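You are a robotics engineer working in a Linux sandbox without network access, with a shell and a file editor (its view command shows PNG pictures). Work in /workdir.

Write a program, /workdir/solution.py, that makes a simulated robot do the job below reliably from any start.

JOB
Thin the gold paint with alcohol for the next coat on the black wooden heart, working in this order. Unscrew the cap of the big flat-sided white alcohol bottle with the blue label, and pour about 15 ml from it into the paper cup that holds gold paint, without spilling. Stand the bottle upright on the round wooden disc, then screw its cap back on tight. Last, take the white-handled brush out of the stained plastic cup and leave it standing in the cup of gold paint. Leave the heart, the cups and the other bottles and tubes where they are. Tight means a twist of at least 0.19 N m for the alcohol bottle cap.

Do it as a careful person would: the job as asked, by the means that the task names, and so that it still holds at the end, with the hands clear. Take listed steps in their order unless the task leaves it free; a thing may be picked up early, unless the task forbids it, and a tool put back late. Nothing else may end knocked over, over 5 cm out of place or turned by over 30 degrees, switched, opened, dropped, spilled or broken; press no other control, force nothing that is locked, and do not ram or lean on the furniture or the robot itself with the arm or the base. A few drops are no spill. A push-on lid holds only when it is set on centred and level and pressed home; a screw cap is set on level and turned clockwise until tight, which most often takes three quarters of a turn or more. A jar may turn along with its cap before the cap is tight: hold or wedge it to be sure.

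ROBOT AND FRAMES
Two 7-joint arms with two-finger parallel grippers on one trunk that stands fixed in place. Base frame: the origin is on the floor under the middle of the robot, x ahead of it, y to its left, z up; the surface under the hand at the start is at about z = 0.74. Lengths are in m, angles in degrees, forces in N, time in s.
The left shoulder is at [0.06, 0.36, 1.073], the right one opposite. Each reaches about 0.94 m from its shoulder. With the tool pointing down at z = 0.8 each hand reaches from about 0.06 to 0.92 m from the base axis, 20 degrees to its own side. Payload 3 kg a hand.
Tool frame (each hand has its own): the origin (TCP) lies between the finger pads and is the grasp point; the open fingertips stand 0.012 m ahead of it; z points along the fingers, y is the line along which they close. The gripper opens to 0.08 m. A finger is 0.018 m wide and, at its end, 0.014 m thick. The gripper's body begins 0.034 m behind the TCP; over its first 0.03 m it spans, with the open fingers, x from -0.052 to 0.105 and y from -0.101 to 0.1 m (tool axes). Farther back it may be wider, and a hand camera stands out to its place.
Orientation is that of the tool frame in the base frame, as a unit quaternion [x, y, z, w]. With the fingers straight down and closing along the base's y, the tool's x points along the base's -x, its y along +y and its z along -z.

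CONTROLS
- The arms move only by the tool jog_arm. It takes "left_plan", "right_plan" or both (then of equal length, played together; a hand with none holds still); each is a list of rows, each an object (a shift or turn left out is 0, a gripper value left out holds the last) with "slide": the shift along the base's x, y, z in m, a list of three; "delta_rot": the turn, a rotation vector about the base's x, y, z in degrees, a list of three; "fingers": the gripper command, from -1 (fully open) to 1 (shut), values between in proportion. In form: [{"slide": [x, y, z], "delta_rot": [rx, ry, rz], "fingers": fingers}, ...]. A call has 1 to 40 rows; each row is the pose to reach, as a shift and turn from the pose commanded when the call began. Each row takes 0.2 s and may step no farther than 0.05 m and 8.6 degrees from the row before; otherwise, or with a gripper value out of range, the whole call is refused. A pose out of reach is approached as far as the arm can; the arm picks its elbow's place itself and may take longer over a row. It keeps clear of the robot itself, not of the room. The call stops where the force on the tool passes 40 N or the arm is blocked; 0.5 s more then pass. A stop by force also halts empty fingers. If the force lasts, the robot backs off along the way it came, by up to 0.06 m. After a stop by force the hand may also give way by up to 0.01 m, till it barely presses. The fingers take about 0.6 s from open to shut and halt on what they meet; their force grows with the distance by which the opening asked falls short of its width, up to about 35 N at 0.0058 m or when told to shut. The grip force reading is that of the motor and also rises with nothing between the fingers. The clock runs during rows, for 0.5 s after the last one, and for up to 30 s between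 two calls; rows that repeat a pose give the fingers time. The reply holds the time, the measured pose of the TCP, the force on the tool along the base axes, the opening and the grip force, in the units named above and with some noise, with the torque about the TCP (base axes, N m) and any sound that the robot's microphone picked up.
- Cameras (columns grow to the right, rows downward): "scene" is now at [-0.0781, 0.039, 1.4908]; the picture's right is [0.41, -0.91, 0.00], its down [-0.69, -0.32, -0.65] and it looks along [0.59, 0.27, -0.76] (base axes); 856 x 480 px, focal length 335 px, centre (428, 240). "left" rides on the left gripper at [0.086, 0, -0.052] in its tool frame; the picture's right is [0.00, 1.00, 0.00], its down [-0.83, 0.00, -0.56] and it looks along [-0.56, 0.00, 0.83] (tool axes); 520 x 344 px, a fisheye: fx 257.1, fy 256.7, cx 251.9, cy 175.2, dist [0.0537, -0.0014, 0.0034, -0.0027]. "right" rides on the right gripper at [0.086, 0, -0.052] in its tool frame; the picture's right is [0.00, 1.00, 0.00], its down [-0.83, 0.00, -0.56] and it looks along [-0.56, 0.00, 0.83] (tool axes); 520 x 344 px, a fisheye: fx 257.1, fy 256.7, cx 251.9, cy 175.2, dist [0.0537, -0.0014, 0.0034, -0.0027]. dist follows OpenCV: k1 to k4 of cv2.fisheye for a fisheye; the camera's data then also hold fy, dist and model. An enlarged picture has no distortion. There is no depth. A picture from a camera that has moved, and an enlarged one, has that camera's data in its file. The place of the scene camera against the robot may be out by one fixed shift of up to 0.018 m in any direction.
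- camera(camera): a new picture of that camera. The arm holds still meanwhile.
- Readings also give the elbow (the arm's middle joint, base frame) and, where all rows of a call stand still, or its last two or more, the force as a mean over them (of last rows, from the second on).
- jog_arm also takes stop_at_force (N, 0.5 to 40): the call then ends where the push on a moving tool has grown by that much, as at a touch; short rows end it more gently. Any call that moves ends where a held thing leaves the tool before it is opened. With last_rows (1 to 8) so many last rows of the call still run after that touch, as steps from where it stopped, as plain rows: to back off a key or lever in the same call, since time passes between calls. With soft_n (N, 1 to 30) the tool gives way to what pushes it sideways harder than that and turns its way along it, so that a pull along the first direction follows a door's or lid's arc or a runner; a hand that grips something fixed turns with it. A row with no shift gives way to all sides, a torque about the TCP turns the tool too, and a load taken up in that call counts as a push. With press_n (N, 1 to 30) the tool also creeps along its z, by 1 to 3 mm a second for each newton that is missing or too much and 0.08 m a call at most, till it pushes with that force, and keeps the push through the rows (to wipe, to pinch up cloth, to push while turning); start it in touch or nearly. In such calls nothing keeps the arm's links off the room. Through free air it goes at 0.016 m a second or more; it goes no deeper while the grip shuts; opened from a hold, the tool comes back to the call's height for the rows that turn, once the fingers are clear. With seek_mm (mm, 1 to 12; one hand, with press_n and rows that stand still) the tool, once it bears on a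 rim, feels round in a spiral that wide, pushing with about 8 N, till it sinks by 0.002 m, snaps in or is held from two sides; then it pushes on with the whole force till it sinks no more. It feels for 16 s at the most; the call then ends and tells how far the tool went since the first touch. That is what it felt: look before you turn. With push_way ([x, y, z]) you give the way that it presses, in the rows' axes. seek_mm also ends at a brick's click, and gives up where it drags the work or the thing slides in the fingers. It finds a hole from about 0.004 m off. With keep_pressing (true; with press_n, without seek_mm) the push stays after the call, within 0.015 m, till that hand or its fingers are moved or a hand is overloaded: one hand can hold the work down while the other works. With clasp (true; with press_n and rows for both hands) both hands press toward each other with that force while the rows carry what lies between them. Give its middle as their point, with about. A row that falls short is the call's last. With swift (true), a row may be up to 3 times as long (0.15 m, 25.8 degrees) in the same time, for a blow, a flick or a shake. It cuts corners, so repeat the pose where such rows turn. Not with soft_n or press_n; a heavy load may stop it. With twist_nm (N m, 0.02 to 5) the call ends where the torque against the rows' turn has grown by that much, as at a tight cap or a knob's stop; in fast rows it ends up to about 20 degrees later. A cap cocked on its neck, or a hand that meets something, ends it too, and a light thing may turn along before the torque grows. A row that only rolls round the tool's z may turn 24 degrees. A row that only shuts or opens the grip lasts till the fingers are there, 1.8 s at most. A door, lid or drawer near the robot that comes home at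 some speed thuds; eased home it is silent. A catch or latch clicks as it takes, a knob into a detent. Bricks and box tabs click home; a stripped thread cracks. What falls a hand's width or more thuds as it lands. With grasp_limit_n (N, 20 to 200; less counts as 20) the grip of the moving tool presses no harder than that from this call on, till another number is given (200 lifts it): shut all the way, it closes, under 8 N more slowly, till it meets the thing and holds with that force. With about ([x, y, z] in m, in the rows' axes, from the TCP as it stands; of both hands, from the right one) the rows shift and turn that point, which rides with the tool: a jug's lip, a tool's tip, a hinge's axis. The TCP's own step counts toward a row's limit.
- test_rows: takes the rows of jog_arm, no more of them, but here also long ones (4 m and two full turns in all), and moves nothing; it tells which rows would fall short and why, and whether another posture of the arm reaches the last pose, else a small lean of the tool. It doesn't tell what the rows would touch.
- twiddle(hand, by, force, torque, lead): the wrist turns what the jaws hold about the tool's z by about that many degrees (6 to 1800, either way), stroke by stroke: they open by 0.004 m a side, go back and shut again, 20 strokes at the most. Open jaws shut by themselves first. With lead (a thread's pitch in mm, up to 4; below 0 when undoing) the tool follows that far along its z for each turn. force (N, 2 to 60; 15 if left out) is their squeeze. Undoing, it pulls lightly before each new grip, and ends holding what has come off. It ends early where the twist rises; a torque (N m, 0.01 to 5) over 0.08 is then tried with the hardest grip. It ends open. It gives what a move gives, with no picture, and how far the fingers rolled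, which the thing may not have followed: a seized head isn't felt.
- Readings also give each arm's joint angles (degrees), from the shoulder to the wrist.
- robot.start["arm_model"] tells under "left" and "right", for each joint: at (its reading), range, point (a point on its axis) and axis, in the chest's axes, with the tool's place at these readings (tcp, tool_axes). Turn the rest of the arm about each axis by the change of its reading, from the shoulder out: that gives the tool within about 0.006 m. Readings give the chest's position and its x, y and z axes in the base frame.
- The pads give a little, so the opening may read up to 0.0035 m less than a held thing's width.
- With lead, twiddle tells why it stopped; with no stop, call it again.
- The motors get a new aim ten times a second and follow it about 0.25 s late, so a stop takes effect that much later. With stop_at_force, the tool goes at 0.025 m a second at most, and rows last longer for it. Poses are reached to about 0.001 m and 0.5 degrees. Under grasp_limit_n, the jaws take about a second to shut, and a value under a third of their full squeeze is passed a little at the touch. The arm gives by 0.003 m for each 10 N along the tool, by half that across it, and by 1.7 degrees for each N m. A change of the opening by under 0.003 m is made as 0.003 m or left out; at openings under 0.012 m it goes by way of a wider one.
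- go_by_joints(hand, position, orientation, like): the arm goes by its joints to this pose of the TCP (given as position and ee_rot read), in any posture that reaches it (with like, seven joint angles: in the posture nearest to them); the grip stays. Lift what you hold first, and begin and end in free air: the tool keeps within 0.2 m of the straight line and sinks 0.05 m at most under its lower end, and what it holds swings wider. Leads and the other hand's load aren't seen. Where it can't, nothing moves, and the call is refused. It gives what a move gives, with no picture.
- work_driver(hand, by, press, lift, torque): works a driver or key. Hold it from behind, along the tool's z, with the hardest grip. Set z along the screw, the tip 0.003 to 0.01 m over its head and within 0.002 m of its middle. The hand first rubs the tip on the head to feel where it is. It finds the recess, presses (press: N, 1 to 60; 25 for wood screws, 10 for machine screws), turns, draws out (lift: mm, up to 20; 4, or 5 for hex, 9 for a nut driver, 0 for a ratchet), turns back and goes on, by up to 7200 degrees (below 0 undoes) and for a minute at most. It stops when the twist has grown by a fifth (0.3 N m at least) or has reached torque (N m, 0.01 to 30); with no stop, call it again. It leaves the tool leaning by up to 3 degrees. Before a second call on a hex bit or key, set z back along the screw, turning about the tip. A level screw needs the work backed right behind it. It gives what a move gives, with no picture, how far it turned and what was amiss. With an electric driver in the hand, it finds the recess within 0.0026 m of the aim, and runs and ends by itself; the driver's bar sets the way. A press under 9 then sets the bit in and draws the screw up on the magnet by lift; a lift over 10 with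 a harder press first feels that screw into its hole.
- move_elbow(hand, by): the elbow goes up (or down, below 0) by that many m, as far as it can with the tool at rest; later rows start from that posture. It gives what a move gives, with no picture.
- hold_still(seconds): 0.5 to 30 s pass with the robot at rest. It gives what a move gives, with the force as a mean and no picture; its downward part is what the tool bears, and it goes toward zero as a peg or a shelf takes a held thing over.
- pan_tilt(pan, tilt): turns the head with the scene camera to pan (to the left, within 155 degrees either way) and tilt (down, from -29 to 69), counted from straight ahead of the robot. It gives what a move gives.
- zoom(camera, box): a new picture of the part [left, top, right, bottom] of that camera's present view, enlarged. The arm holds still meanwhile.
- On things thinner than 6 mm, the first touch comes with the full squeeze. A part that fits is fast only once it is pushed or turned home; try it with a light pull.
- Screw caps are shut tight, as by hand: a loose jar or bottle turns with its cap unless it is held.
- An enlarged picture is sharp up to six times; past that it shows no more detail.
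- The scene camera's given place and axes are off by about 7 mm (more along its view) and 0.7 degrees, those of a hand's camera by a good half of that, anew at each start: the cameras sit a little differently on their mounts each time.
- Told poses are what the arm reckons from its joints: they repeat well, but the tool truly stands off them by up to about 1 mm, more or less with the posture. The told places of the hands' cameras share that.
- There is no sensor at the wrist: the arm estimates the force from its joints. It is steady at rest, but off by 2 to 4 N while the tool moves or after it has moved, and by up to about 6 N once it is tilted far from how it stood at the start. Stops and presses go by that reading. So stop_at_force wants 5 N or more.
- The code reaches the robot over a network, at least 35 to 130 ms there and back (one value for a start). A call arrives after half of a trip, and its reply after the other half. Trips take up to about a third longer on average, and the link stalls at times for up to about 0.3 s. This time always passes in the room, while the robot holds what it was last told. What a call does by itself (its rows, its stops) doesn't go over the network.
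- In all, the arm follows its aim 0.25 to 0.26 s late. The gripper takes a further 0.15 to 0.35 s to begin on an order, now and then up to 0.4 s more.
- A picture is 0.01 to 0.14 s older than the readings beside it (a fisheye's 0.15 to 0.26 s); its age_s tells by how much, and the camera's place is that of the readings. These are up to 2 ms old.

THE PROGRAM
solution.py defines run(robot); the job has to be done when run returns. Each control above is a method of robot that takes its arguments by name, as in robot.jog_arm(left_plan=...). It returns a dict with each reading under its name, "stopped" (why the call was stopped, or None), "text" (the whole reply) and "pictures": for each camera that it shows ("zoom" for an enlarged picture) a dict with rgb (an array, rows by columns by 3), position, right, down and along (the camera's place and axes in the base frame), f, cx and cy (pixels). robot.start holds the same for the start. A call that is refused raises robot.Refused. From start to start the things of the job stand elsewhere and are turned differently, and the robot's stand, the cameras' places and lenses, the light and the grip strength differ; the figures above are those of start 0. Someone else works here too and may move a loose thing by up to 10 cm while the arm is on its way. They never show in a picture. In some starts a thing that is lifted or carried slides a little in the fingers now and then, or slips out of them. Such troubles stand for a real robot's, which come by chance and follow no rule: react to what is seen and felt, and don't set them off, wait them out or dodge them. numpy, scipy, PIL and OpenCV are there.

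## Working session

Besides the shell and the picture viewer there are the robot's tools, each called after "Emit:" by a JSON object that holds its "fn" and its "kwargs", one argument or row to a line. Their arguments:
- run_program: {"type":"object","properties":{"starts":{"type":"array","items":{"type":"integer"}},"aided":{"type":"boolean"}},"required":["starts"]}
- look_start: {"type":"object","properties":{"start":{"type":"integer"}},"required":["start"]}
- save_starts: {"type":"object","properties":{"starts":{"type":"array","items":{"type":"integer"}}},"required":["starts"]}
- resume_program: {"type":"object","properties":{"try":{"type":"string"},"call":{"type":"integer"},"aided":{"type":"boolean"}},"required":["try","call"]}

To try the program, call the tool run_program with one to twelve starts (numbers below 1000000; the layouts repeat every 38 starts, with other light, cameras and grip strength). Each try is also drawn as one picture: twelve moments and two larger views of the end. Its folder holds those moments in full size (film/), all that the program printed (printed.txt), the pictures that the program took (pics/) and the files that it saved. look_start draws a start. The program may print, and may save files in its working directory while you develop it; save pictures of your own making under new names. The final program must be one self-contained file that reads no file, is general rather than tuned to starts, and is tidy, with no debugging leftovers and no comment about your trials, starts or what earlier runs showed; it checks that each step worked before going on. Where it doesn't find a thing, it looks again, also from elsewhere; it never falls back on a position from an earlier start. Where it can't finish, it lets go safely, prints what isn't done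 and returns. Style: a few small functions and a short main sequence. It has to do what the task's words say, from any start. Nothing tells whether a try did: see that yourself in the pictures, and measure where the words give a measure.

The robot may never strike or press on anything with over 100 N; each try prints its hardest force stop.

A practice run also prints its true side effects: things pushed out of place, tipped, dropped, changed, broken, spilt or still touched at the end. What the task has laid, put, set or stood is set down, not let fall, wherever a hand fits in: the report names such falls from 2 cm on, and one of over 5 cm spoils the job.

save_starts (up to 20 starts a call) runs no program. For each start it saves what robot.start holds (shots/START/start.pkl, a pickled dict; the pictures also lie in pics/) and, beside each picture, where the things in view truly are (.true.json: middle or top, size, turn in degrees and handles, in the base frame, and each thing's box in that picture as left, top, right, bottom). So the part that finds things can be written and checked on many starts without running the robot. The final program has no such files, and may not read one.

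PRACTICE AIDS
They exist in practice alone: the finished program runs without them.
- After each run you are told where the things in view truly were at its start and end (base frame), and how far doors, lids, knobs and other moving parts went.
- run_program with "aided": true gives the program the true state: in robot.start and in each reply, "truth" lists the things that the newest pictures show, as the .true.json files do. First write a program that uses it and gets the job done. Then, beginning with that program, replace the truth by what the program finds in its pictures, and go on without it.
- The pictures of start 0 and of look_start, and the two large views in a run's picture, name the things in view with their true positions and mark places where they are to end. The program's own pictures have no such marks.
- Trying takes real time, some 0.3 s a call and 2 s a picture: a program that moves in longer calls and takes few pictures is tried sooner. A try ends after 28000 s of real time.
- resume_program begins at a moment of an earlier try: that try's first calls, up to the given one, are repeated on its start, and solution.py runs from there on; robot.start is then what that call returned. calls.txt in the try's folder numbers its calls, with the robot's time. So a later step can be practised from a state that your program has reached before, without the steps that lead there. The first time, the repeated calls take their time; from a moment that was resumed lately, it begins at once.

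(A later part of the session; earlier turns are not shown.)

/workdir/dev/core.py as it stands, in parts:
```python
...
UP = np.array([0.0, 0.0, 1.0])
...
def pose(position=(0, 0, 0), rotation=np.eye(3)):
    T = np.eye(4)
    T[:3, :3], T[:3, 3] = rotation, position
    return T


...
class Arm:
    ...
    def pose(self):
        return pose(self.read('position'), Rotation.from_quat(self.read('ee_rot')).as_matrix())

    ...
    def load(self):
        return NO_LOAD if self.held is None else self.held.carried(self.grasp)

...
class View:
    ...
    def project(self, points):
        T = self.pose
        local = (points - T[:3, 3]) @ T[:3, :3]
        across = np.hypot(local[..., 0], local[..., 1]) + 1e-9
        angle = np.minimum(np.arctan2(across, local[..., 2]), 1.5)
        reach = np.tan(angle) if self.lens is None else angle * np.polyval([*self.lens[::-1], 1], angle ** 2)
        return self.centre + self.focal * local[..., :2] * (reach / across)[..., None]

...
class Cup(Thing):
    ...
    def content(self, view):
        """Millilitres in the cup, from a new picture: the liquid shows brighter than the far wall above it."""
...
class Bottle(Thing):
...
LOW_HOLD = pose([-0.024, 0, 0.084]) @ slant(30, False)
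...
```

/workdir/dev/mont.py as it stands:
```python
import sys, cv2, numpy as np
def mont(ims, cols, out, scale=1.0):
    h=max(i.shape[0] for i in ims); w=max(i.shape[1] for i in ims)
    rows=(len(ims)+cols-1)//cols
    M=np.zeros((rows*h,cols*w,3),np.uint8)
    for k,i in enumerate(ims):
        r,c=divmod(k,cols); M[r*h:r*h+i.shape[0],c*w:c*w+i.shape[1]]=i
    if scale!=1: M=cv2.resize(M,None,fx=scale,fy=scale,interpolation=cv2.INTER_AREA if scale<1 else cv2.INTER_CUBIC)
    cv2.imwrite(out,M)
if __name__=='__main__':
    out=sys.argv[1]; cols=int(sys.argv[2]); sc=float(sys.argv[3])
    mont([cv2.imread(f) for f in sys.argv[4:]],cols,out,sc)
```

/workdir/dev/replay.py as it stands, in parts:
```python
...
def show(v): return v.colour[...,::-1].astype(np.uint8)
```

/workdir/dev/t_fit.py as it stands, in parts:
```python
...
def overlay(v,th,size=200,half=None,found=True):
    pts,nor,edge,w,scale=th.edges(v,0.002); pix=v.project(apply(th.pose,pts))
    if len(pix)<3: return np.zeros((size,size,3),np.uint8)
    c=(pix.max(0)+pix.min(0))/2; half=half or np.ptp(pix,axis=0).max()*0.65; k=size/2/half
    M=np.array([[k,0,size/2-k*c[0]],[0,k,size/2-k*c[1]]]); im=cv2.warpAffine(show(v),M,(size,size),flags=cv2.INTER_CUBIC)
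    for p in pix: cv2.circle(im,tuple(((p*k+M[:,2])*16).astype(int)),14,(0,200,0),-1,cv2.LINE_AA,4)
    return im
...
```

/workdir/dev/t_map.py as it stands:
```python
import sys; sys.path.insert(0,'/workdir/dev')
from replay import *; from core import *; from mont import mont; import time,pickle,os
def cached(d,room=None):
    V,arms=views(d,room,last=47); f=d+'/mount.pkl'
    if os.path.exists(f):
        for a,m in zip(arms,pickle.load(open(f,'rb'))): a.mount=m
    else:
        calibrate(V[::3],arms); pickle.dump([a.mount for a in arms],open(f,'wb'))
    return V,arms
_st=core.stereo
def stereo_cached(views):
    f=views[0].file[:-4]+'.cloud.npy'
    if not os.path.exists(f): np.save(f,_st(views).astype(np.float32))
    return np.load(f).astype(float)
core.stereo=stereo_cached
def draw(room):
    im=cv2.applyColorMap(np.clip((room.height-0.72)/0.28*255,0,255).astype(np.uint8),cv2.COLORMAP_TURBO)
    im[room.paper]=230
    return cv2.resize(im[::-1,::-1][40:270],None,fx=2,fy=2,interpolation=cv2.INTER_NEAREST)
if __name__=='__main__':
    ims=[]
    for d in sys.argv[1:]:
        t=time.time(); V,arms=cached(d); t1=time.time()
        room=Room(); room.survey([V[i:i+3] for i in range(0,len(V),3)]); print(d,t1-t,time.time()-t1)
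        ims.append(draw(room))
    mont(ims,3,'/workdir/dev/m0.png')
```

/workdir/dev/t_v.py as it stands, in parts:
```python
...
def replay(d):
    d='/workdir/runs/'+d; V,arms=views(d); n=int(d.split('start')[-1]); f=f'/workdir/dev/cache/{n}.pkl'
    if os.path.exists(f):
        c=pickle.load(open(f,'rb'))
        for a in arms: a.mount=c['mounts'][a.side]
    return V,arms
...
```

```bash
cd /workdir; cat src/70_close.py src/80_brush.py src/90_main.py dev/x_run.py dev/harness.py dev/build.sh
```

```text
# ---------------------------------------------------------------- capping

TIGHT = 0.3       # N m


def capping_plan(arms, bottle, cap):
    """The arm that screws the cap on, its pitch, and how the other one steadies the bottle (None: it can't)."""
    able = [user for user in cappers(arms, bottle, bottle.pose) if bottle.capped or picking(*user, cap, cap.place[None])[0]]
    for arm, pitch in able:
        team = best_team([arm.other], bottle, [pitch])
        if team:
            return arm, pitch, team
    if not able:
        raise Trouble('no hand reaches both the cap and the bottle')
    return *able[0], None


def pick_cap(arm, cap, pitch):
    paths = from_above(cap_grips([pitch]))
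    arm.grip(0.05)
    i = approach(arm, cap, paths, need=0.006, seeds=40)
    arm.move(*cap.pose @ paths[i], speed=0.05)
    grasp(arm, cap, CAP_WIDTH)
    arm.room.things.remove(cap)
    lift(arm, 0.06)


def set_cap_on(arm, bottle, cap, arc):
    """Lower the held cap over the neck, feeling for the neck if it lands on its rim."""
    if slid(arm, arm.look(cap)):
        raise Trouble('the cap has slid in the fingers')
    seat = bottle.pose @ arc[2]
    arm.move(raised(seat, 0.03), speed=0.05)
    if arm.lower(0.032) and arm.pose[2, 3] > seat[2, 3] + 0.008:
        arm.move(arm.pose, press_n=8, seek_mm=5, push_way=[0, 0, -1])
    if arm.pose[2, 3] > seat[2, 3] + 0.008:
        lift(arm, 0.04)
        raise Trouble('the cap does not go over the neck')
    arm.held, bottle.capped = None, True


def turned_along(arm, bottle):
    """Look how far the bottle has turned since it was last seen."""
    before = bottle.pose
    bottle.examine(arm.look(bottle), bottle.place)
    return abs(difference(before, bottle.pose)[1][2])


def press(arm, force):
    """Bear down on what the hand grips with this force; tells the options that keep that up in a move."""
    options = {'press_n': force, 'push_way': [0, 0, -1]}
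    arm.move(*[arm.pose] * 8, **options)
    return options


def screw_on(arm, bottle, arc):
    """Turn the cap stroke by stroke till two strokes running stall; tells how far that was.

    A bottle that the other hand does not hold is pressed down instead, and may at last turn along."""
    span, arc, axis = -difference(arc[2], arc[-2])[1][2], bottle.pose @ arc, Bottle(bottle.pose)
    alone, strokes = arm.other.held is not bottle, [span]
    while sum(strokes) < 2 * THREAD:
        if abs(arm.grip(0) - CAP_WIDTH) > 0.004:
            raise Trouble('the fingers miss the cap')
        twist(arm, axis, -span, spin=15, twist_nm=TIGHT, **(press(arm, 30) if alone else {}))
        strokes.append(-difference(arc[2], arm.pose)[1][2])
        if alone:
            press(arm, 4)
        arm.grip(CAP_GAP)
        if max(strokes[-2:]) < 15 or alone and turned_along(arm, bottle) > 15:
            return sum(strokes[1:])
        arm.move(*raised(arc[2 + int(4 * strokes[-1] / span):1:-1], 0.002), speed=0.05, spin=40)
    raise Trouble('the cap does not get tight')


def close_bottle(arms, bottle, cap):
    """Screw the cap back on, and see that it is down on its seat."""
    arm, pitch, team = capping_plan(arms, bottle, cap)
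    if not bottle.capped:
        pick_cap(arm, cap, pitch)
    arc = steady(*team, bottle, [pitch]) if team else over_cap(arm, bottle, [pitch])
    fresh = not bottle.capped
    if fresh:
        set_cap_on(arm, bottle, cap, arc)
    else:
        arm.grip(CAP_GAP)
        arm.move(*bottle.pose @ arc[:3], speed=0.05)
    if screw_on(arm, bottle, arc) < 200 and fresh:
        unscrew(arm, bottle, cap, arc)
        raise Trouble('the cap sat crooked')
    arm.move(raised(arm.pose, 0.04), speed=0.05)
    let_go(arm.other)
    arm.park()


# ---------------------------------------------------------------- the brush

BRUSH_WIDTH, BRUSH_GAP = 0.007, 0.034
BRUSH_GRIPS = np.array([turn(z=spin) @ pose(UP * 0.133) @ slant(pitch, False) for pitch in (90, 65, 40) for spin in range(0, 360, 30)])


def leanings(cup):
    """Poses, in the cup's frame, in which a brush leans in it."""
    return np.array([place @ cup.rest @ turn(z=spin) for place in standing(np.zeros(3), 30) for spin in range(0, 360, 60)])


def stand_brush(arm, brush, cup):
    """Stand the held brush in this cup, leaning on the rim, and see that it stays there."""
    places = leanings(cup)
    i = approach(arm, cup, from_above(places @ np.linalg.inv(arm.grasp), (0.1, 0.03, 0)), True, opening=BRUSH_GAP, need=0.006)
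    slid(arm, arm.other.look(brush))
    tool = cup.pose @ places[i] @ np.linalg.inv(arm.grasp)
    if arm.move(raised(tool, 0.09), speed=0.05) or arm.move(tool, speed=0.03):
        raise Trouble('the brush is stopped on its way into the cup')
    arm.release(BRUSH_GAP)
    withdraw(arm)
    if brush.lean_in(cup, arm.other.look(brush)) < 0.2:
        raise Trouble('the brush does not show in the cup')


def move_brush(arms, brush, tumbler, cup):
    """Take the brush out of the stained cup and stand it in the paint."""
    paths = np.stack([BRUSH_GRIPS @ pose(UP * -0.07), BRUSH_GRIPS], 1)
    paths = np.concatenate([paths, np.linalg.inv(tumbler.rest) @ raised(tumbler.rest @ paths[:, 1:], 0.1)], 1)
    arm, onward = best_carrier(arms, brush, BRUSH_GRIPS, paths, cup.pose @ leanings(cup), np.inf, BRUSH_GAP)
    arm.grip(BRUSH_GAP)
    i = approach(arm, tumbler, tumbler.rest @ paths, merits=onward, need=0.006, seeds=30, skip=[brush])
    arm.move(*brush.pose @ paths[i, :2], speed=0.05)
    grasp(arm, brush, BRUSH_WIDTH)
    lift(arm, 0.1)
    stand_brush(arm, brush, cup)
    arm.other.park()


# ---------------------------------------------------------------- the job

def let_go(arm):
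    """Open the hand where it is, and take it out of the way."""
    arm.release(min(arm.read('opening') + 0.025, OPEN))
    if arm.clearance(arm.joints)[0] < 0.01:
        withdraw(arm)
    arm.park()


def tidy(arms, tumbler):
    """After trouble: free both hands, putting down what they carry and looking for what they have lost."""
    for arm in sorted(arms, key=lambda arm: arm.held is not None and arm.held.place[2]):
        thing = arm.held
        if thing is None or thing.place[2] < thing.floor + 0.003:
            let_go(arm)
        elif arm.read('opening') < 0.002:
            let_go(arm)
            thing.pose, thing.floor = pose([*thing.place[:2], TABLE]), TABLE
            search(tumbler if thing is tumbler.brush else thing, arm, [])
            arm.room.things += [thing] * (thing not in arm.room.things)
        elif isinstance(thing, Brush):
            stand_brush(arm, thing, tumbler)
        elif isinstance(thing, Cap):
            lay_down(arm, thing, [(arm, pitch) for pitch in PITCHES])
        else:
            put_away(arm, standing(arm.room.spots(0.06, [arm], [thing], 40)), min(arm.read('opening') + 0.025, OPEN))


def attempt(step, arms, tumbler, tries=4):
    """Do a step, freeing the hands and beginning it again after trouble; tells whether it got done."""
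    troubles = (Trouble, arms[0].robot.Refused)
    for tried in range(tries):
        try:
            if tried:
                tidy(arms, tumbler)
            step()
            return True
        except troubles as trouble:
            print(f'Trouble: {trouble}.')
    with contextlib.suppress(*troubles):
        tidy(arms, tumbler)
    return False


def run(robot):
    state, room = dict(robot.start), Room()
    arms = [Arm(robot, state, side, room) for side in ('right', 'left')]
    arms[0].other, arms[1].other = arms[::-1]
    bottle, cap, cup, disc, brush = Bottle(), Cap(), Cup(), Disc(), Brush()
    tumbler = Tumbler(brush)
    room.things = [bottle, cup, disc, tumbler, brush]
    steps = [('find the things', lambda: survey(arms, [bottle, cup, disc, tumbler])),
             ('unscrew the cap', lambda: open_bottle(arms, bottle, cap, cup, disc)),
             ('pour 15 ml into the gold paint', lambda: pour(arms, bottle, cup, disc)),
             ('stand the bottle on the disc', lambda: stand_on_disc(arms, bottle, cup, disc)),
             ('screw the cap on', lambda: close_bottle(arms, bottle, cap)),
             ('stand the brush in the gold paint', lambda: move_brush(arms, brush, tumbler, cup))]
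    for i, (_, step) in enumerate(steps):
        if not attempt(step, arms, tumbler):
            print('Not done:', '; '.join(name for name, _ in steps[i:]))
            return
    print('The job is done.')


# ---- development wrapper
import sys,time,pickle,glob,traceback; sys.path.insert(0,'/workdir/dev'); from harness import Logged
np.set_printoptions(precision=4,suppress=True,linewidth=160)
_run,_survey,_attempt,_content,_slid,_dose,_screw=run,survey,attempt,Cup.content,slid,dose,screw_on
G={}
def survey(arms,things):
    G['arms']=arms; room=arms[0].room
    for f in glob.glob('/workdir/dev/cache/*.pkl'):
        c=pickle.load(open(f,'rb'))
        if np.abs(np.array(c['key'])-G['key']).max()<0.0003:
            for a in arms: a.mount=c['mounts'][a.side]
            for t in room.things:
                if type(t).__name__ in c['poses']: t.pose=c['poses'][type(t).__name__]
            room.points,room.white,room.paper,room.known=c['points'].astype(float),c['white'],c['paper'],c['known']; room.set_height(c['height'])
            t=things[3]; t.pose=pose(t.place)@turn(z=np.degrees(np.arctan2(*t.brush.pose[1::-1,2])))
            for a in arms: a.park()
            return
    _survey(arms,things)
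    pickle.dump(dict(key=G['key'],mounts={a.side:a.mount for a in arms},poses={type(t).__name__:t.pose for t in room.things},points=room.points.astype(np.float32),white=room.white,paper=room.paper,known=room.known,height=room.height),open('survey.pkl','wb'))
def snap(tag):
    arms=G['arms']; n=G['robot'].n; room=arms[0].room
    things=G['things']
    pickle.dump(dict(state={k:v for k,v in arms[0].state.items() if k!='pictures'},key=G['key'],tag=tag,things=[dict(vars(t),brush=None) for t in things],inroom=[things.index(t) for t in room.things],
        held=[(None if a.held is None else things.index(a.held),a.grasp,a.mount) for a in arms],room=(room.points.astype(np.float32),room.white,room.paper,room.known,room.height)),open(f'snap_{tag}.pkl','wb'))
    print(f"[{tag} t={arms[0].state['clock']:.0f}]",end=' ',flush=True)
def attempt(step,arms,tumbler,tries=4):
    G['arms']=arms; k=G['k']=G.get('k',-1)+1
    if not k:
        f=sys._getframe(1).f_locals; G['things']=things=[f[n] for n in('bottle','cap','cup','disc','brush','tumbler')]
        if G['snap']:
            s=G['snap']; room=arms[0].room; room.things=[things[i] for i in s['inroom']]; room.points,room.white,room.paper,room.known,h=s['room']; room.set_height(h)
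            for t,v in zip(things,s['things']): vars(t).update({a:b for a,b in v.items() if a!='brush'})
            for a,(i,g,m) in zip(arms,s['held']): a.held=None if i is None else things[i]; a.grasp=g; a.mount=m
    if G['snap'] and k<int(G['snap']['tag']) or k>LAST: return True
    if k: arms[0].call('hold_still',seconds=0.51); snap(k)
    def traced():
        try: step()
        except Trouble as e: print('<',*[f.name for f in traceback.extract_tb(e.__traceback__)][2:],f"t={arms[0].state['clock']:.0f}>",end=' '); raise
    return _attempt(traced,arms,tumbler,TRIES)
def content(s,v):
    r=_content(s,v); G.setdefault('ml',[]).append(r); return r
Cup.content=content
def slid(a,v):
    r=_slid(a,v)
    if r: print(f"slid {a.held.name[:5]} {r*1000:.0f} t={a.state['clock']:.0f};",end=' ')
    return r
_tip,_settled=tip,settled
def tip(arm,cup,plan,*t,**k):
    G['tilt']=t[0]; G['h']=np.interp(t[0],TILTS,plan[2:]); return _tip(arm,cup,plan,*t,**k)
def settled(arm,cup,view,last):
    G['ml']=[]; r=_settled(arm,cup,view,last)
    if cup.paint and len(G['ml'])>1: print(f"{G['tilt']:.1f}:",*[f'{m-cup.paint:.1f}' for m in G['ml']],end='; ')
    return r
def dose(arm,bottle,cup,plan):
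    print('dose',arm.side,plan[:2],end=' '); _dose(arm,bottle,cup,plan); print('paint',round(cup.paint,1),'h',round(G['h'],3),end=' ')
def screw_on(arm,*a):
    r=_screw(arm,*a); print('screwed',round(r),'two' if arm.other.held else 'one',end=' '); return r
LAST,TRIES=9,4
def run(robot):
    robot=G['robot']=Logged(robot); G['snap']=None
    if 'arm_model' not in robot.start:
        for f in glob.glob('/workdir/runs/*/snap_*.pkl'):
            s=pickle.load(open(f,'rb'))
            if s['state']['clock']==robot.start['clock'] and s['state']['left_position']==robot.start['left_position']: G['snap']=s
        robot.start=dict(G['snap']['state'],**robot.start); G['key']=G['snap']['key']
    else: G['key']=robot.start['pictures']['left']['position']
    _run(robot)
import json,time,numpy as np
class Logged:
    def __init__(s,robot):
        s._r=robot; s.n=0; s.start=robot.start; s.Refused=robot.Refused; s._f=open('log.jsonl','w'); s._t=time.time(); s.truth={}
        s._w('start',{},robot.start)
    def _w(s,name,k,r):
        for t in r.get('truth') or []: s.truth[t['name']]=t
        s._f.write(json.dumps({'name':name,'wall':round(time.time()-s._t,1),'args':k,'r':{a:b for a,b in r.items() if a not in('pictures','text')},'tail':r.get('text','').split('head pan')[-1][-300:]},default=lambda o:np.asarray(o).tolist())+'\n'); s._f.flush()
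    def __getattr__(s,name):
        def f(**k):
            try: r=getattr(s._r,name)(**k)
            except s.Refused as e:
                print('  REFUSED',name,str(e)[:200]); s._w(name,k,{'refused':str(e)}); raise
            s._w(name,k,r)
            if r.get('stopped') and 'as much as was asked' not in r['stopped'] and 'amount asked' not in r['stopped']: print('  stopped:',name,r['stopped'][:150])
            return r
        return f
#!/bin/bash
# build.sh [extra.py] : solution.py = src/*.py + extra
cd /workdir; cat src/[0-9]*.py > dev/core.py; cat dev/core.py $1 > solution.py; python3 -m py_compile solution.py && wc -l solution.py
```

```bash
cd /workdir; for s in 51 43 46 55 38 69; do echo "== $s"; cat runs/024_start$s/printed.txt; ls runs/024_start$s | tr '\n' ' '; ls runs/024_start$s/pics | wc -l; done; cat dev/t_v.py dev/lg.py dev/t_sh.py dev/t_pz.py
```

```text
== 51
[1 t=10] [2 t=266] slid alcoh 7 t=313; dose right [30. 35.] slid alcoh 11 t=353; slid alcoh 5 t=382; slid alcoh 4 t=388; 83.3: 1.2 -2.5 -1.8 -2.1; 85.8: 7.0 8.4 8.4; 85.1: 10.7 11.7 13.1 13.1; 84.4: 11.4 8.0 9.7 9.0 9.0; 86.7: 18.8 20.2 19.9; paint 11.2 h 0.034 [3 t=443] slid alcoh 6 t=464; < stand_on_disc set_down t=471> Trouble: the alcohol bottle finds nothing to stand on.
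slid alcoh 5 t=528; [4 t=583] screwed 455 two [5 t=789] slid brush 5 t=828; The job is done.
calls.txt film film.png log.jsonl pics printed.txt snap_1.pkl snap_2.pkl snap_3.pkl snap_4.pkl snap_5.pkl solution.py 206
== 43
[1 t=9] [2 t=269] dose right [310.  35.] slid alcoh 6 t=347; 53.7: 0.6 0.6; 58.6: 1.9 0.6 0.6; slid alcoh 4 t=371; slid alcoh 8 t=381; 74.4: -0.6 -0.6; 85.3: 2.9 2.2 2.2; 86.4: 9.5 9.2; 86.4: 10.5 11.6 11.9; 86.9: 16.9 16.1 16.5; paint 12.7 h 0.035 [3 t=434]   REFUSED go_by_joints it found no way there; nothing moved
  REFUSED go_by_joints it found no way there; nothing moved
  REFUSED go_by_joints it found no way there; nothing moved
  REFUSED go_by_joints it found no way there; nothing moved
< stand_on_disc approach travel t=474> Trouble: the left arm finds no clear way.
  stopped: jog_arm stopped in row 5 (right hand): the held thing left the tool; the commanded pose is now the measured one
< stand_on_disc take_up take lift t=573> Trouble: the right hand is stopped as it lifts.
[4 t=774]   REFUSED go_by_joints it found no way there; nothing moved
  REFUSED go_by_joints it found no way there; nothing moved
< close_bottle steady park park travel t=794> Trouble: the right arm finds no clear way.
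  REFUSED go_by_joints it found no way there; nothing moved
screwed 445 two [5 t=999] slid brush 7 t=1027; The job is done.
calls.txt film film.png log.jsonl pics printed.txt snap_1.pkl snap_2.pkl snap_3.pkl snap_4.pkl snap_5.pkl solution.py 224
== 46
[1 t=8] [2 t=254] slid alcoh 16 t=298; < pour take_up take t=298> Trouble: the bottle slides in the fingers.
dose right [110.   0.] 65.5: 0.9 1.2; 69.7: 0.0 0.0; 75.0: 0.6 0.0 0.0; slid alcoh 5 t=431; 76.1: -0.3 0.0; 81.5: 1.2 0.9; 83.5: 2.2 1.9; 85.4: 7.0 7.7 7.7; 85.7: 12.8 13.1; 84.8: 13.8 15.2 15.2; paint 11.2 h 0.032 [3 t=475] slid alcoh 34 t=500; < stand_on_disc set_down t=506> Trouble: the alcohol bottle finds nothing to stand on.
slid alcoh 7 t=568; [4 t=620]   stopped: jog_arm stopped in row 1 (left hand): it sank and bears again, or is held from two sides; the commanded pose is now the measured one
screwed 445 two [5 t=804] slid brush 4 t=863; The job is done.
calls.txt film film.png log.jsonl pics printed.txt snap_1.pkl snap_2.pkl snap_3.pkl snap_4.pkl snap_5.pkl solution.py 208
== 55
[1 t=9] [2 t=254] slid alcoh 9 t=297; < pour take_up take t=297> Trouble: the bottle slides in the fingers.
dose right [150.  35.] 57.7: -0.6 -0.6; slid alcoh 5 t=424; 64.3: 0.3 -0.6 -0.6; 67.0: 0.3 0.0; 69.1: -0.6 0.0 -0.6 -0.6; 71.8: 0.0 0.0; slid alcoh 10 t=448; slid alcoh 5 t=457; 82.2: 2.9 3.9 3.5; 83.2: 10.3 11.0 11.0; 82.7: 7.5 13.1 13.1; 82.9: 15.9 16.3; paint 13.7 h 0.056 [3 t=497] slid alcoh 11 t=518; [4 t=557] screwed 483 one [5 t=794] slid brush 9 t=843; < move_brush stand_brush withdraw park park travel t=851> Trouble: the left arm finds no clear way.
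Trouble: the left arm finds no clear way.
Trouble: the left arm finds no clear way.
Trouble: the left arm finds no clear way.
Not done: stand the brush in the gold paint
calls.txt film film.png log.jsonl pics printed.txt snap_1.pkl snap_2.pkl snap_3.pkl snap_4.pkl snap_5.pkl solution.py 240
== 38
[1 t=9] [2 t=250] slid alcoh 6 t=299; dose right [120.   0.] 62.8: -0.3 0.3 -0.3 -0.3; 67.9: 0.6 0.3; slid alcoh 7 t=357; 74.4: 0.6 0.3; slid alcoh 5 t=365; 78.2: 1.5 1.2; 83.1: 2.5 2.5; 84.9: 6.7 7.6 7.6; 85.4: 8.6 7.6 14.1 14.1; paint 10.2 h 0.038 [3 t=405] slid alcoh 4 t=427; [4 t=473]   stopped: jog_arm stopped in row 1 (left hand): it sank and bears again, or is held from two sides; the commanded pose is now the measured one
screwed 446 two [5 t=654] slid brush 5 t=692; The job is done.
calls.txt film film.png log.jsonl pics printed.txt snap_1.pkl snap_2.pkl snap_3.pkl snap_4.pkl snap_5.pkl solution.py 174
== 69
[1 t=9] [2 t=259] dose left [250.  35.] 81.1: 5.2 5.2; 81.6: 7.9 9.2 9.2; 82.4: 13.4 14.4 14.4; paint 13.4 h 0.04 [3 t=383] [4 t=447] screwed 447 two [5 t=631] slid brush 10 t=661; The job is done.
calls.txt film film.png log.jsonl pics printed.txt snap_1.pkl snap_2.pkl snap_3.pkl snap_4.pkl snap_5.pkl solution.py 144
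from world import *
def replay(d):
    d='/workdir/runs/'+d; V,arms=views(d); n=int(d.split('start')[-1]); f=f'/workdir/dev/cache/{n}.pkl'
    if os.path.exists(f):
        c=pickle.load(open(f,'rb'))
        for a in arms: a.mount=c['mounts'][a.side]
    return V,arms
def yaw(T): return round(np.degrees(np.arctan2(T[1,0],T[0,0])),1)
if __name__=='__main__':
  V,arms=replay('017_start51'); ims=[]
  for v in V[3:]:
    b=Bottle(pose([0.4193,-0.4067,0.74])@turn(z=-118)); b.capped=False; p=b.place.copy()
    c=circles([v],*(b.circle[0],b.circle[1]+TABLE),b.place,0.03)
    ok=find(b,[v],b.place,0.012); print(v.file[-14:],ok,((b.place-p)*1000).round(1),yaw(b.pose),c[1][:2],c[2][:1],round(b.fit([v],0.001),2),end=' | ')
    k=Cap(pose([0.24,-0.1445,0.74])); p=k.place.copy(); c=circles([v],k.circle[0],k.circle[1]+TABLE,k.place,0.03)
    ok=find(k,[v],k.place,0.012); print(ok,((k.place-p)*1000).round(1),c[1][:2],c[2][:1])
    ims+=[overlay(v,b,260),overlay(v,k,260,half=25)]
  mont(ims[:12],6,'/tmp/m.png')
import sys,json,numpy as np
d=sys.argv[1]; a=int(sys.argv[2]) if len(sys.argv)>2 else 0; b=int(sys.argv[3]) if len(sys.argv)>3 else 9999
L=[json.loads(l) for l in open(f'/workdir/runs/{d}/log.jsonl')]
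if a<0: a+=len(L)
for i,e in list(enumerate(L))[a:b]:
    r,k=e['r'],e['args']
    if 'clock' not in r: print(i,e['name'],k.get('camera',''),r.get('refused','')[:100]); continue
    s='left' if 'left_plan' in k or k.get('hand')=='left' else 'right' if 'right_plan' in k or k.get('hand')=='right' else None
    if not s: print(i,e['name'],r['clock']); continue
    o={x:y for x,y in k.items() if x not in('left_plan','right_plan','position','orientation','like','hand')}
    pl=k.get(s+'_plan'); last=f"{len(pl)}r "+' '.join(f'{x[0]}={np.round(y,3)}' for x,y in pl[-1].items()) if pl else ''
    print(i,e['name'][:6],s[0],r['clock'],r[s+'_position'],'F',r[s+'_wrist_force'],'T',r[s+'_ft_torque'],'o',r[s+'_opening'],last,o or '',(r.get('stopped') or '')[:110])
from t_v import *
V,arms=replay(sys.argv[1]); V=[v for v in V if float(sys.argv[2])<=v.state['clock']<=float(sys.argv[3])][:12]
print([(v.file.split('/')[-1],v.state['clock']) for v in V]); mont([show(v) for v in V],4,'/tmp/m.png',0.75)
import sys,json,glob,cv2,numpy as np
from mont import mont
d='/workdir/runs/'+sys.argv[1]; n=int(sys.argv[2]) if len(sys.argv)>2 else 18
L=[json.loads(l) for l in open(d+'/log.jsonl')]
files=sorted(glob.glob(d+'/pics/*.png'),key=lambda f:int(f.split('/')[-1].split('_')[0]))
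pics=[i for i,e in enumerate(L) if e['name'] in('camera','zoom') and 'refused' not in e['r']]; files=dict(zip(pics,files[-len(pics):]))
end=[i for i,e in enumerate(L) if e['name']=='hold_still' and e['args']['seconds']==2][int(sys.argv[3]) if len(sys.argv)>3 else 0]
last=[i for i in pics if i>end][1]; box=L[last]['args']['box']
sel=[i for i in pics if i<=last and L[i]['args'].get('box')==box][-n:]
ims=[]
for i in sel:
    im=cv2.imread(files[i]); im=(255*(im/255)**0.75).astype(np.uint8); j=max(k for k in range(i) if 'clock' in L[k]['r'])
    cv2.putText(im,f"{i} {L[j]['r']['clock']} +{i-j}",(5,25),0,0.9,(0,0,255),2); ims.append(im)
mont(ims,6,'/tmp/m.png',0.55)
```

```bash
cd /workdir; cat dev/world.py dev/t_fit.py dev/mont.py dev/fake.py | head -150
```

```text
from t_fit import *
def stand(n):
    """table frame -> base frame of layout n"""
    b=truth.things(n%38)['art brush']; a=round((b['yaw']-179)/45)*45
    return pose([*b['centre'][:2],0])@turn(z=a)
def all_things(n):
    T=true_things(n); S=stand(n)
    T['brush']=Brush(S@pose([0,-0.040,0.7447])@turn(x=-30)); T['tumbler']=Tumbler(T['brush']); T['tumbler'].pose=S@pose([0,-0.026,TABLE]); return T
def synthetic(n):
    W=np.load('/workdir/dev/world.npz'); room=Room(); T=all_things(n); room.things=list(T.values())
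    P=apply(np.linalg.inv(stand(n)),Room.CELLS.reshape(-1,3)); ij=((P[:,:2]-W['o'])/0.003).round().astype(int).clip(0,len(W['h'])-1)
    h=W['h'][ij[:,0],ij[:,1]].reshape(room.paper.shape); room.paper=W['p'][ij[:,0],ij[:,1]].reshape(room.paper.shape)
    room.set_height(h); return room,T
if __name__=='__main__':
    o=np.array([-1.1,-1.2]); g=np.stack(np.broadcast_arrays(o[0]+np.arange(700)[:,None]*0.003,o[1]+np.arange(700)*0.003,TABLE),-1)
    H=[];PP=[]
    for d in sorted(glob.glob('/workdir/runs/012_*')):
        n=int(d.split('start')[-1]); V,arms=cached(d); room=Room(); room.things=list(all_things(n).values()); st=[V[i:i+3] for i in range(0,len(V),3)]; room.survey(st)
        B=apply(stand(n),g); ij=room.index(B).round().astype(int)[...,:2].clip(0,len(room.paper)-1)
        ok=(sights(st,Room.CELLS+0.18*UP)>1.5)[ij[...,0],ij[...,1]]&(B[...,0]>0.2)
        H.append(np.where(ok,room.height[ij[...,0],ij[...,1]],np.nan)); PP.append(room.paper[ij[...,0],ij[...,1]]); print(d,flush=True)
    h=np.nan_to_num(np.nanpercentile(H,65,axis=0),nan=TABLE); p=np.mean(PP,0)>0.3
    np.savez('world.npz',h=h,p=p&(h<TABLE+0.014),o=o)
from t_map import *
def true_things(n):
    T=truth.things(n%38); out={}
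    for k,c,name in(('disc',Disc,'round blank'),('cup',Cup,'gold paint cup'),('bottle',Bottle,'alcohol bottle')):
        t=T[name]; out[k]=c(pose([*t['centre'][:2],TABLE])@turn(z=t['yaw']*(k=='bottle')))
    return out
def overlay(v,th,size=200,half=None,found=True):
    pts,nor,edge,w,scale=th.edges(v,0.002); pix=v.project(apply(th.pose,pts))
    if len(pix)<3: return np.zeros((size,size,3),np.uint8)
    c=(pix.max(0)+pix.min(0))/2; half=half or np.ptp(pix,axis=0).max()*0.65; k=size/2/half
    M=np.array([[k,0,size/2-k*c[0]],[0,k,size/2-k*c[1]]]); im=cv2.warpAffine(show(v),M,(size,size),flags=cv2.INTER_CUBIC)
    for p in pix: cv2.circle(im,tuple(((p*k+M[:,2])*16).astype(int)),14,(0,200,0),-1,cv2.LINE_AA,4)
    return im
if __name__=='__main__':
  for d in sys.argv[1:]:
    V,arms=cached(d); n=int(d.split('start')[-1]); print(d)
    for a in arms:
        print(' ',a.side,'mount',a.mount[:3,3]*1000,end=' ')
        for k,th in true_things(n).items():
            p0=th.place.copy(); U=[v for v in V if v.arm is a and np.linalg.norm(v.eye[:2]-p0[:2])<0.4]
            s=th.fit(U,0.008,free=list(th.free)+[2]) if U else 0
            print(k,len(U),round(s,2),np.round((th.place-p0)*1000,1),end=' ')
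        print()
import sys, cv2, numpy as np
def mont(ims, cols, out, scale=1.0):
    h=max(i.shape[0] for i in ims); w=max(i.shape[1] for i in ims)
    rows=(len(ims)+cols-1)//cols
    M=np.zeros((rows*h,cols*w,3),np.uint8)
    for k,i in enumerate(ims):
        r,c=divmod(k,cols); M[r*h:r*h+i.shape[0],c*w:c*w+i.shape[1]]=i
    if scale!=1: M=cv2.resize(M,None,fx=scale,fy=scale,interpolation=cv2.INTER_AREA if scale<1 else cv2.INTER_CUBIC)
    cv2.imwrite(out,M)
if __name__=='__main__':
    out=sys.argv[1]; cols=int(sys.argv[2]); sc=float(sys.argv[3])
    mont([cv2.imread(f) for f in sys.argv[4:]],cols,out,sc)
import sys; sys.path.insert(0,'/workdir/dev')
import numpy as np, core, truth
from scipy.spatial.transform import Rotation
class Fake:
    """kinematic stand-in for the robot"""
    class Refused(Exception): pass
    def __init__(s,n):
        s.start=truth.start(n); s.st={k:v for k,v in s.start.items() if k!='pictures'}
        s.arms={h:core.Arm(None,s.st,h,None) for h in('left','right')}; s.n=0
    def _set(s,h,q):
        T=s.arms[h].forward(q)[0][0]
        s.st[h+'_joint angles']=q.tolist(); s.st[h+'_position']=T[:3,3].tolist(); s.st[h+'_ee_rot']=Rotation.from_matrix(T[:3,:3]).as_quat().tolist()
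    def go_by_joints(s,hand,position,orientation,like):
        s._set(hand,np.array(like)); s.st['clock']+=1.5; s.n+=1; return dict(s.st,stopped=None)
    def jog_arm(s,left_plan=None,right_plan=None,**k):
        for h,pl in(('left',left_plan),('right',right_plan)):
            if not pl: continue
            a=s.arms[h]; T0=a.pose; q=a.joints[None]
            for r in pl:
                G=core.pose(T0[:3,3]+r.get('slide',[0,0,0]),core.turn(*r.get('delta_rot',[0,0,0]))[:3,:3]@T0[:3,:3])
                q,ok=a.inverse(G[None],q)
                if 'fingers' in r: s.st[h+'_opening']=(1-r['fingers'])*0.04
            s._set(h,q[0]); s.st['clock']+=0.2*len(pl)+0.5
        s.n+=1
        return dict(s.st,stopped=None,text='' if ok[0] else 'out of reach')
    def camera(s,camera): return {'pictures':{}}
def _cam(s,camera):
    p=dict(s.start['pictures'][camera]); T=s.arms[camera].pose@core.CAMERA
    p.update(position=T[:3,3],right=T[:3,0],down=T[:3,1],along=T[:3,2]); return {'pictures':{camera:p}}
Fake.camera=_cam
Fake.hold_still=lambda s,seconds: dict(s.st,stopped=None)
```

```bash
cd /workdir; grep -n "def views" -A28 dev/*.py | head -60; grep -n "def show" -A4 dev/*.py | head; ls -la runs/024_start46/film | head; cat runs/024_start46/calls.txt | head -5
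```

```text
dev/replay.py:6:def views(d,room=None,first=0,last=10**6,hook=None):
dev/replay.py-7-    """Rebuild the views of a logged run."""
dev/replay.py-8-    n=int(d.rstrip('/').split('start')[-1]); log=[json.loads(l) for l in open(d+'/log.jsonl')]
dev/replay.py-9-    state={k:v for k,v in truth.start(n%38).items() if k!='pictures'}; state.update(log[0]['r'])
dev/replay.py-10-    L,R=[core.Arm(None,state,s,room) for s in('left','right')]; L.other,R.other=R,L
dev/replay.py-11-    files=[f for f in sorted(glob.glob(d+'/pics/*.png'),key=lambda f:int(f.split('/')[-1].split('_')[0])) if int(f.split('/')[-1].split('_')[0])>0]
dev/replay.py-12-    out=[]; k=0; files=files[-sum(e['name'] in('camera','zoom') and 'refused' not in e['r'] for e in log):]
dev/replay.py-13-    for e in log[1:]:
dev/replay.py-14-        state.update(e['r'])
dev/replay.py-15-        if e['name'] in('camera','zoom') and 'refused' not in e['r']:
dev/replay.py-16-            f=files[k]; k+=1; c=e['args']['camera']
dev/replay.py-17-            if c=='scene' or not first<=k-1<=last: continue
dev/replay.py-18-            v=core.View(pic(f),L if c=='left' else R); v.file=f; v.state=dict(state); out.append(v)
dev/replay.py-19-    return out,(L,R)
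dev/replay.py-20-def show(v): return v.colour[...,::-1].astype(np.uint8)
dev/lib.py:42:    def show(s,h,tag=''):
dev/lib.py-43-        L=s.last; print(tag,h,'t',L['clock'],'p',L[h+'_position'],'q',L[h+'_joint angles'],'F',L[h+'_wrist_force'],'T',L[h+'_ft_torque'],'open',L[h+'_opening'],'gf',L[h+'_grip_force'])
dev/lib.py-44-    def rows(s,A,B,step=0.04,ang=7):
dev/lib.py-45-        d=B[:3,3]-A[:3,3]; w=Rot.from_matrix(B[:3,:3]@A[:3,:3].T).as_rotvec(degrees=True)
dev/lib.py-46-        n=int(max(1,np.ceil(np.linalg.norm(d)/step),np.ceil(np.linalg.norm(w)/ang)))
--
dev/replay.py:20:def show(v): return v.colour[...,::-1].astype(np.uint8)
--
dev/x_2.py:1:def show(robot,arm,tag):
dev/x_2.py-2-    tell(arm,tag); robot.camera(camera=arm.side); truths(robot,'alcohol')
total 3100
drwxr-xr-x 2 agent agent   4096 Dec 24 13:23 .
drwxr-xr-x 4 agent agent   4096 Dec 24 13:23 ..
-rw-r--r-- 1 agent agent 284598 Jan  1  1970 00_0s.png
-rw-r--r-- 1 agent agent 251239 Jan  1  1970 01_52s.png
-rw-r--r-- 1 agent agent 250427 Jan  1  1970 02_74s.png
-rw-r--r-- 1 agent agent 261038 Jan  1  1970 03_117s.png
-rw-r--r-- 1 agent agent 261107 Jan  1  1970 04_147s.png
-rw-r--r-- 1 agent agent 261009 Jan  1  1970 05_188s.png
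-rw-r--r-- 1 agent agent 260225 Jan  1  1970 06_235s.png
1 5.6 s go_by_joints
2 7.4 s go_by_joints
3 8.5 s hold_still
4 39.7 s jog_arm
5 41.9 s go_by_joints
```

```bash
cd /workdir; cat > dev/t_sl.py <<'EOF'
from t_v import *
def held_views(run):
    V,arms=replay(run); out=[]; grasp=None
    for v in V:
        o=v.arm.other; st=v.state
        if abs(st[o.side+'_opening']-0.0503)<0.002 and st[o.side+'_grip_force']>20:
            T=pose(st[o.side+'_position'],Rotation.from_quat(st[o.side+'_ee_rot']).as_matrix()); out.append((v,T))
    return out
if __name__=='__main__':
  ims=[]
  for a in sys.argv[1:]:
    run,*ts=a.split(':'); H=held_views('024_start'+run)
    for t in ts:
        sel=[(v,T) for v,T in H if abs(v.state['clock']-float(t))<1.5]
        for v,T in sel[-2:]:
            b=Bottle(T@np.linalg.inv(LOW_HOLD)); b.capped=False
            im=overlay(v,b,380); cv2.putText(im,f"{run} {v.state['clock']:.0f}",(5,20),0,0.6,(0,0,255),2); ims.append(im)
  mont(ims,4,'/tmp/m.png')
EOF
/tmp/py t_sl.py 46:298:500 55:297:518 51:313:464
```

```text
(no output)
```

View /tmp/m.png

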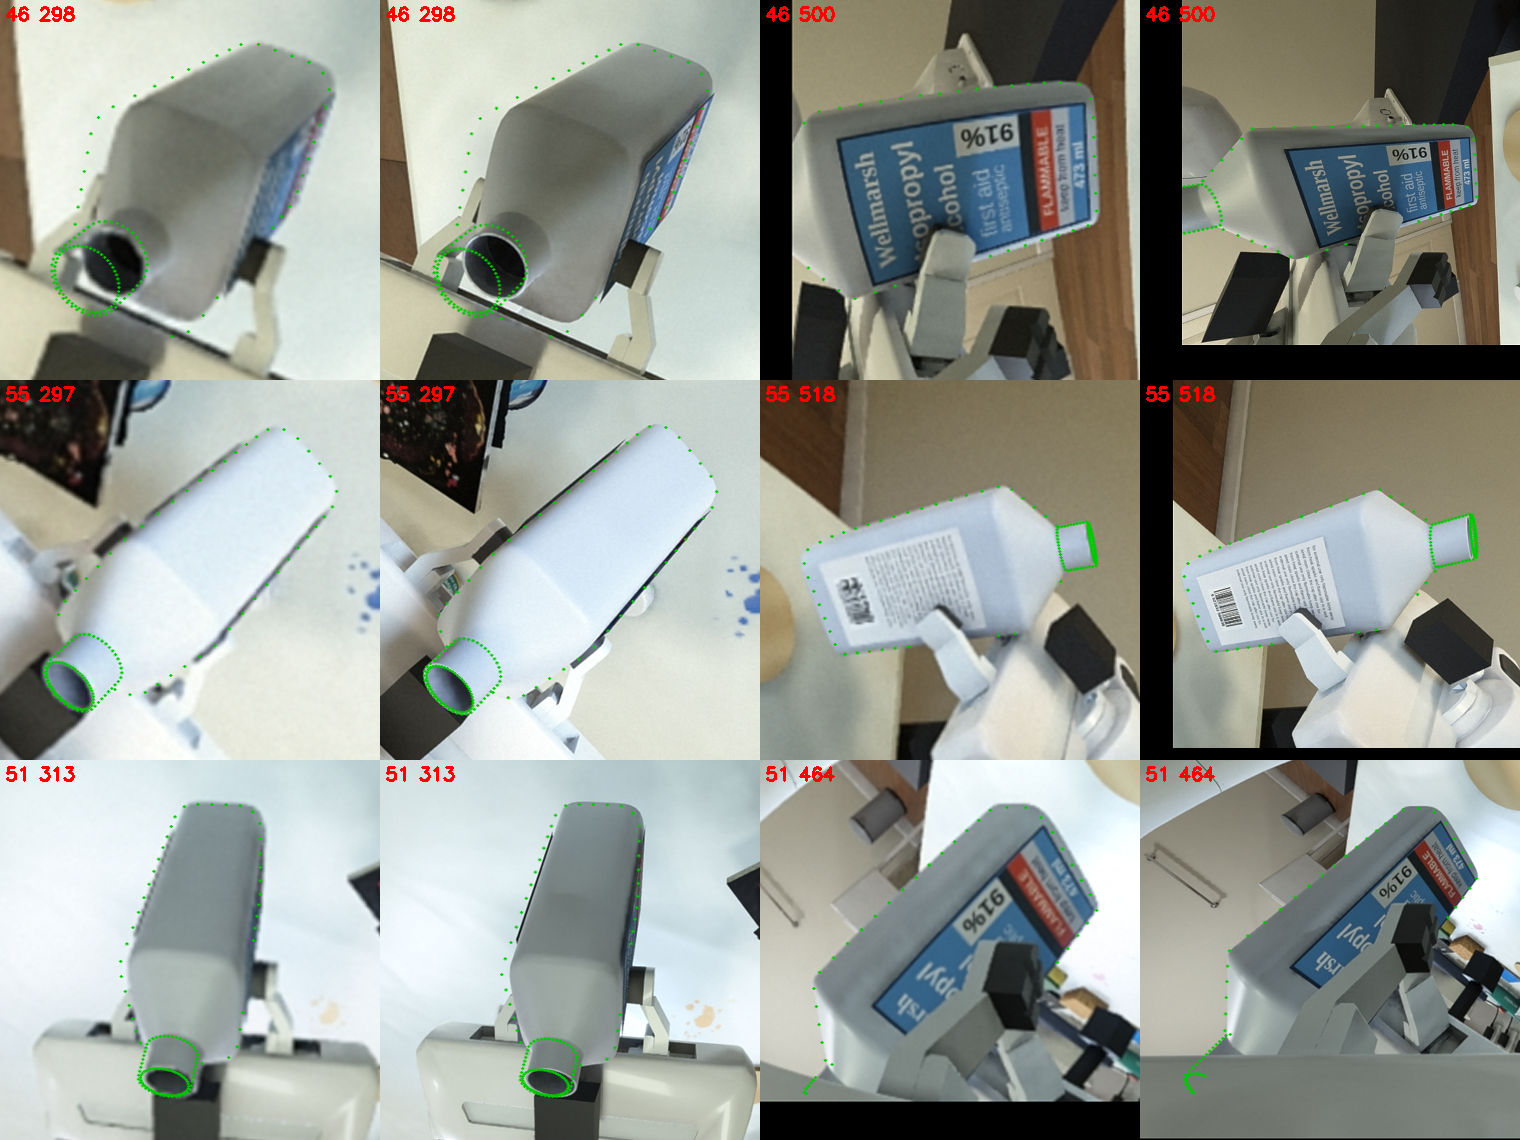

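```bash
cd /workdir; cat > dev/t_own.py <<'EOF'
from t_v import *
import glob
ims=[]
for d in sorted(glob.glob('/workdir/runs/01[4-9]_*')+glob.glob('/workdir/runs/02[0-3]_*')):
    try: L=[json.loads(l) for l in open(d+'/log.jsonl')]
    except: continue
    files=sorted(glob.glob(d+'/pics/*.png'),key=lambda f:int(f.split('/')[-1].split('_')[0]))
    pics=[i for i,e in enumerate(L) if e['name'] in('camera','zoom') and 'refused' not in e['r']]; files=dict(zip(pics,files[-len(pics):]))
    st={}; out=[]
    for i,e in enumerate(L):
        st.update(e['r'])
        if e['name']=='camera' and e['args']['camera']!='scene':
            s=e['args']['camera']
            if abs(st[s+'_opening']-0.0503)<0.002 and st[s+'_grip_force']>20: out.append((st['clock'],files[i]))
    if out: print(d,[(a,b.split('/')[-1]) for a,b in out][:8],len(out))
EOF
/tmp/py t_own.py; ls runs/024_start46/film; head -c 1500 shots/0/pics/*scene.true.json
```

```text
/workdir/runs/021_start51 [(527.1, '332_left.png'), (530.7, '335_left.png'), (540.3, '342_left.png'), (543.7, '345_left.png'), (553.7, '353_left.png'), (557.2, '356_left.png'), (567.4, '363_left.png'), (571.1, '366_left.png')] 10
00_0s.png
01_52s.png
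02_74s.png
03_117s.png
04_147s.png
05_188s.png
06_235s.png
07_313s.png
08_413s.png
09_579s.png
10_715s.png
11_882s.png
{"time_s": 0.0, "things": [{"name": "alcohol bottle", "centre": [0.819, 0.558, 0.823], "size": [0.076, 0.051, 0.166], "yaw": -83.0, "tilt": 0, "foot_top_z": [0.74, 0.906], "box": [394, 127, 418, 168]}, {"name": "gold paint cup", "centre": [0.539, 0.195, 0.768], "size": [0.054, 0.054, 0.056], "yaw": -119.0, "tilt": 0, "foot_top_z": [0.74, 0.796], "box": [464, 229, 485, 255]}, {"name": "round blank", "centre": [0.524, -0.097, 0.743], "size": [0.1, 0.1, 0.006], "yaw": -38.0, "tilt": 0, "foot_top_z": [0.74, 0.746], "box": [556, 274, 596, 308]}, {"name": "art brush", "centre": [0.77, 0.393, 0.814], "size": [0.008, 0.008, 0.16], "yaw": -136.0, "tilt": 30, "foot_top_z": [0.743, 0.885], "box": [432, 150, 453, 179]}, {"name": "pearl paint flip lid", "centre": [0.746, 0.042, 0.836], "handles": [[0.747, 0.028, 0.837]], "moves": "turns", "axis": [-1.0, -0.1, 0.0], "pivot": [0.745, 0.056, 0.832], "now": -0.0, "shut_open": [0.0, 150.0], "box": [545, 193, 556, 201]}, {"name": "tote lid", "centre": [0.304, 0.655, 0.886], "size": [0.578, 0.398, 0.012], "yaw": -50.0, "tilt": 0, "foot_top_z": [0.88, 0.892], "box": [168, 154, 403, 270]}, {"name": "pearl paint cap", "centre": [0.746, 0.042, 0.824], "size": [0.027, 0.027, 0.016], "yaw": 40.0, "tilt": 0, "foot_top_z": [0.816, 0.831], "box": [544, 197, 554, 205]}, {"name": "red stir stick", "centre": [0.658, 0.158, 0.791], "size": [0.01, 0.002, 0.114], "yaw": 25.0, "tilt": 36, "foot_top_z": [0.744, 0.838], "box": [494, 203, 515, 219]}, {"name": "gol
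```

```bash
cd /workdir; cat > dev/t_pz.py <<'EOF'
from t_v import *
def levels(run):
    V,arms=replay(run); s=pickle.load(open(f'/workdir/runs/{run}/snap_3.pkl','rb')); cup=Cup(s['things'][2]['pose']); out=[]
    t0=pickle.load(open(f'/workdir/runs/{run}/snap_2.pkl','rb'))['state']['clock']
    for v in V:
        if v.lens is None and t0<v.state['clock']<s['state']['clock']:
            p=v.project(cup.top-0.01*UP)
            if np.linalg.norm(p-v.centre)<25 and abs(v.state[v.arm.other.side+'_opening']-0.05)<0.003:
                v.enlarged=lambda *a,v=v:v; out.append((v,cup.content(v)))
    return cup,out
if __name__=='__main__':
    cup,L=levels(sys.argv[1]); a,b=map(int,sys.argv[2:4]); ims=[]; print(len(L),[round(c,1) for v,c in L])
    for v,c in L[a:b]:
        im=(255*(show(v)/255)**0.75).astype(np.uint8); h,w=im.shape[:2]; im=im[h//6:-h//6,w//6:-w//6].copy()
        cv2.putText(im,f"{v.state['clock']:.0f} {c:.1f}",(5,25),0,0.9,(0,0,255),2); ims.append(im)
    mont(ims,6,'/tmp/m.png',250/ims[0].shape[1])
EOF
/tmp/py t_pz.py 024_start51 -24 999
```

```text
0 []Traceback (most recent call last):
  File "/workdir/dev/t_pz.py", line 16, in <module>
    mont(ims,6,'/tmp/m.png',250/ims[0].shape[1])
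                                ~~~^^^
IndexError: list index out of range
```

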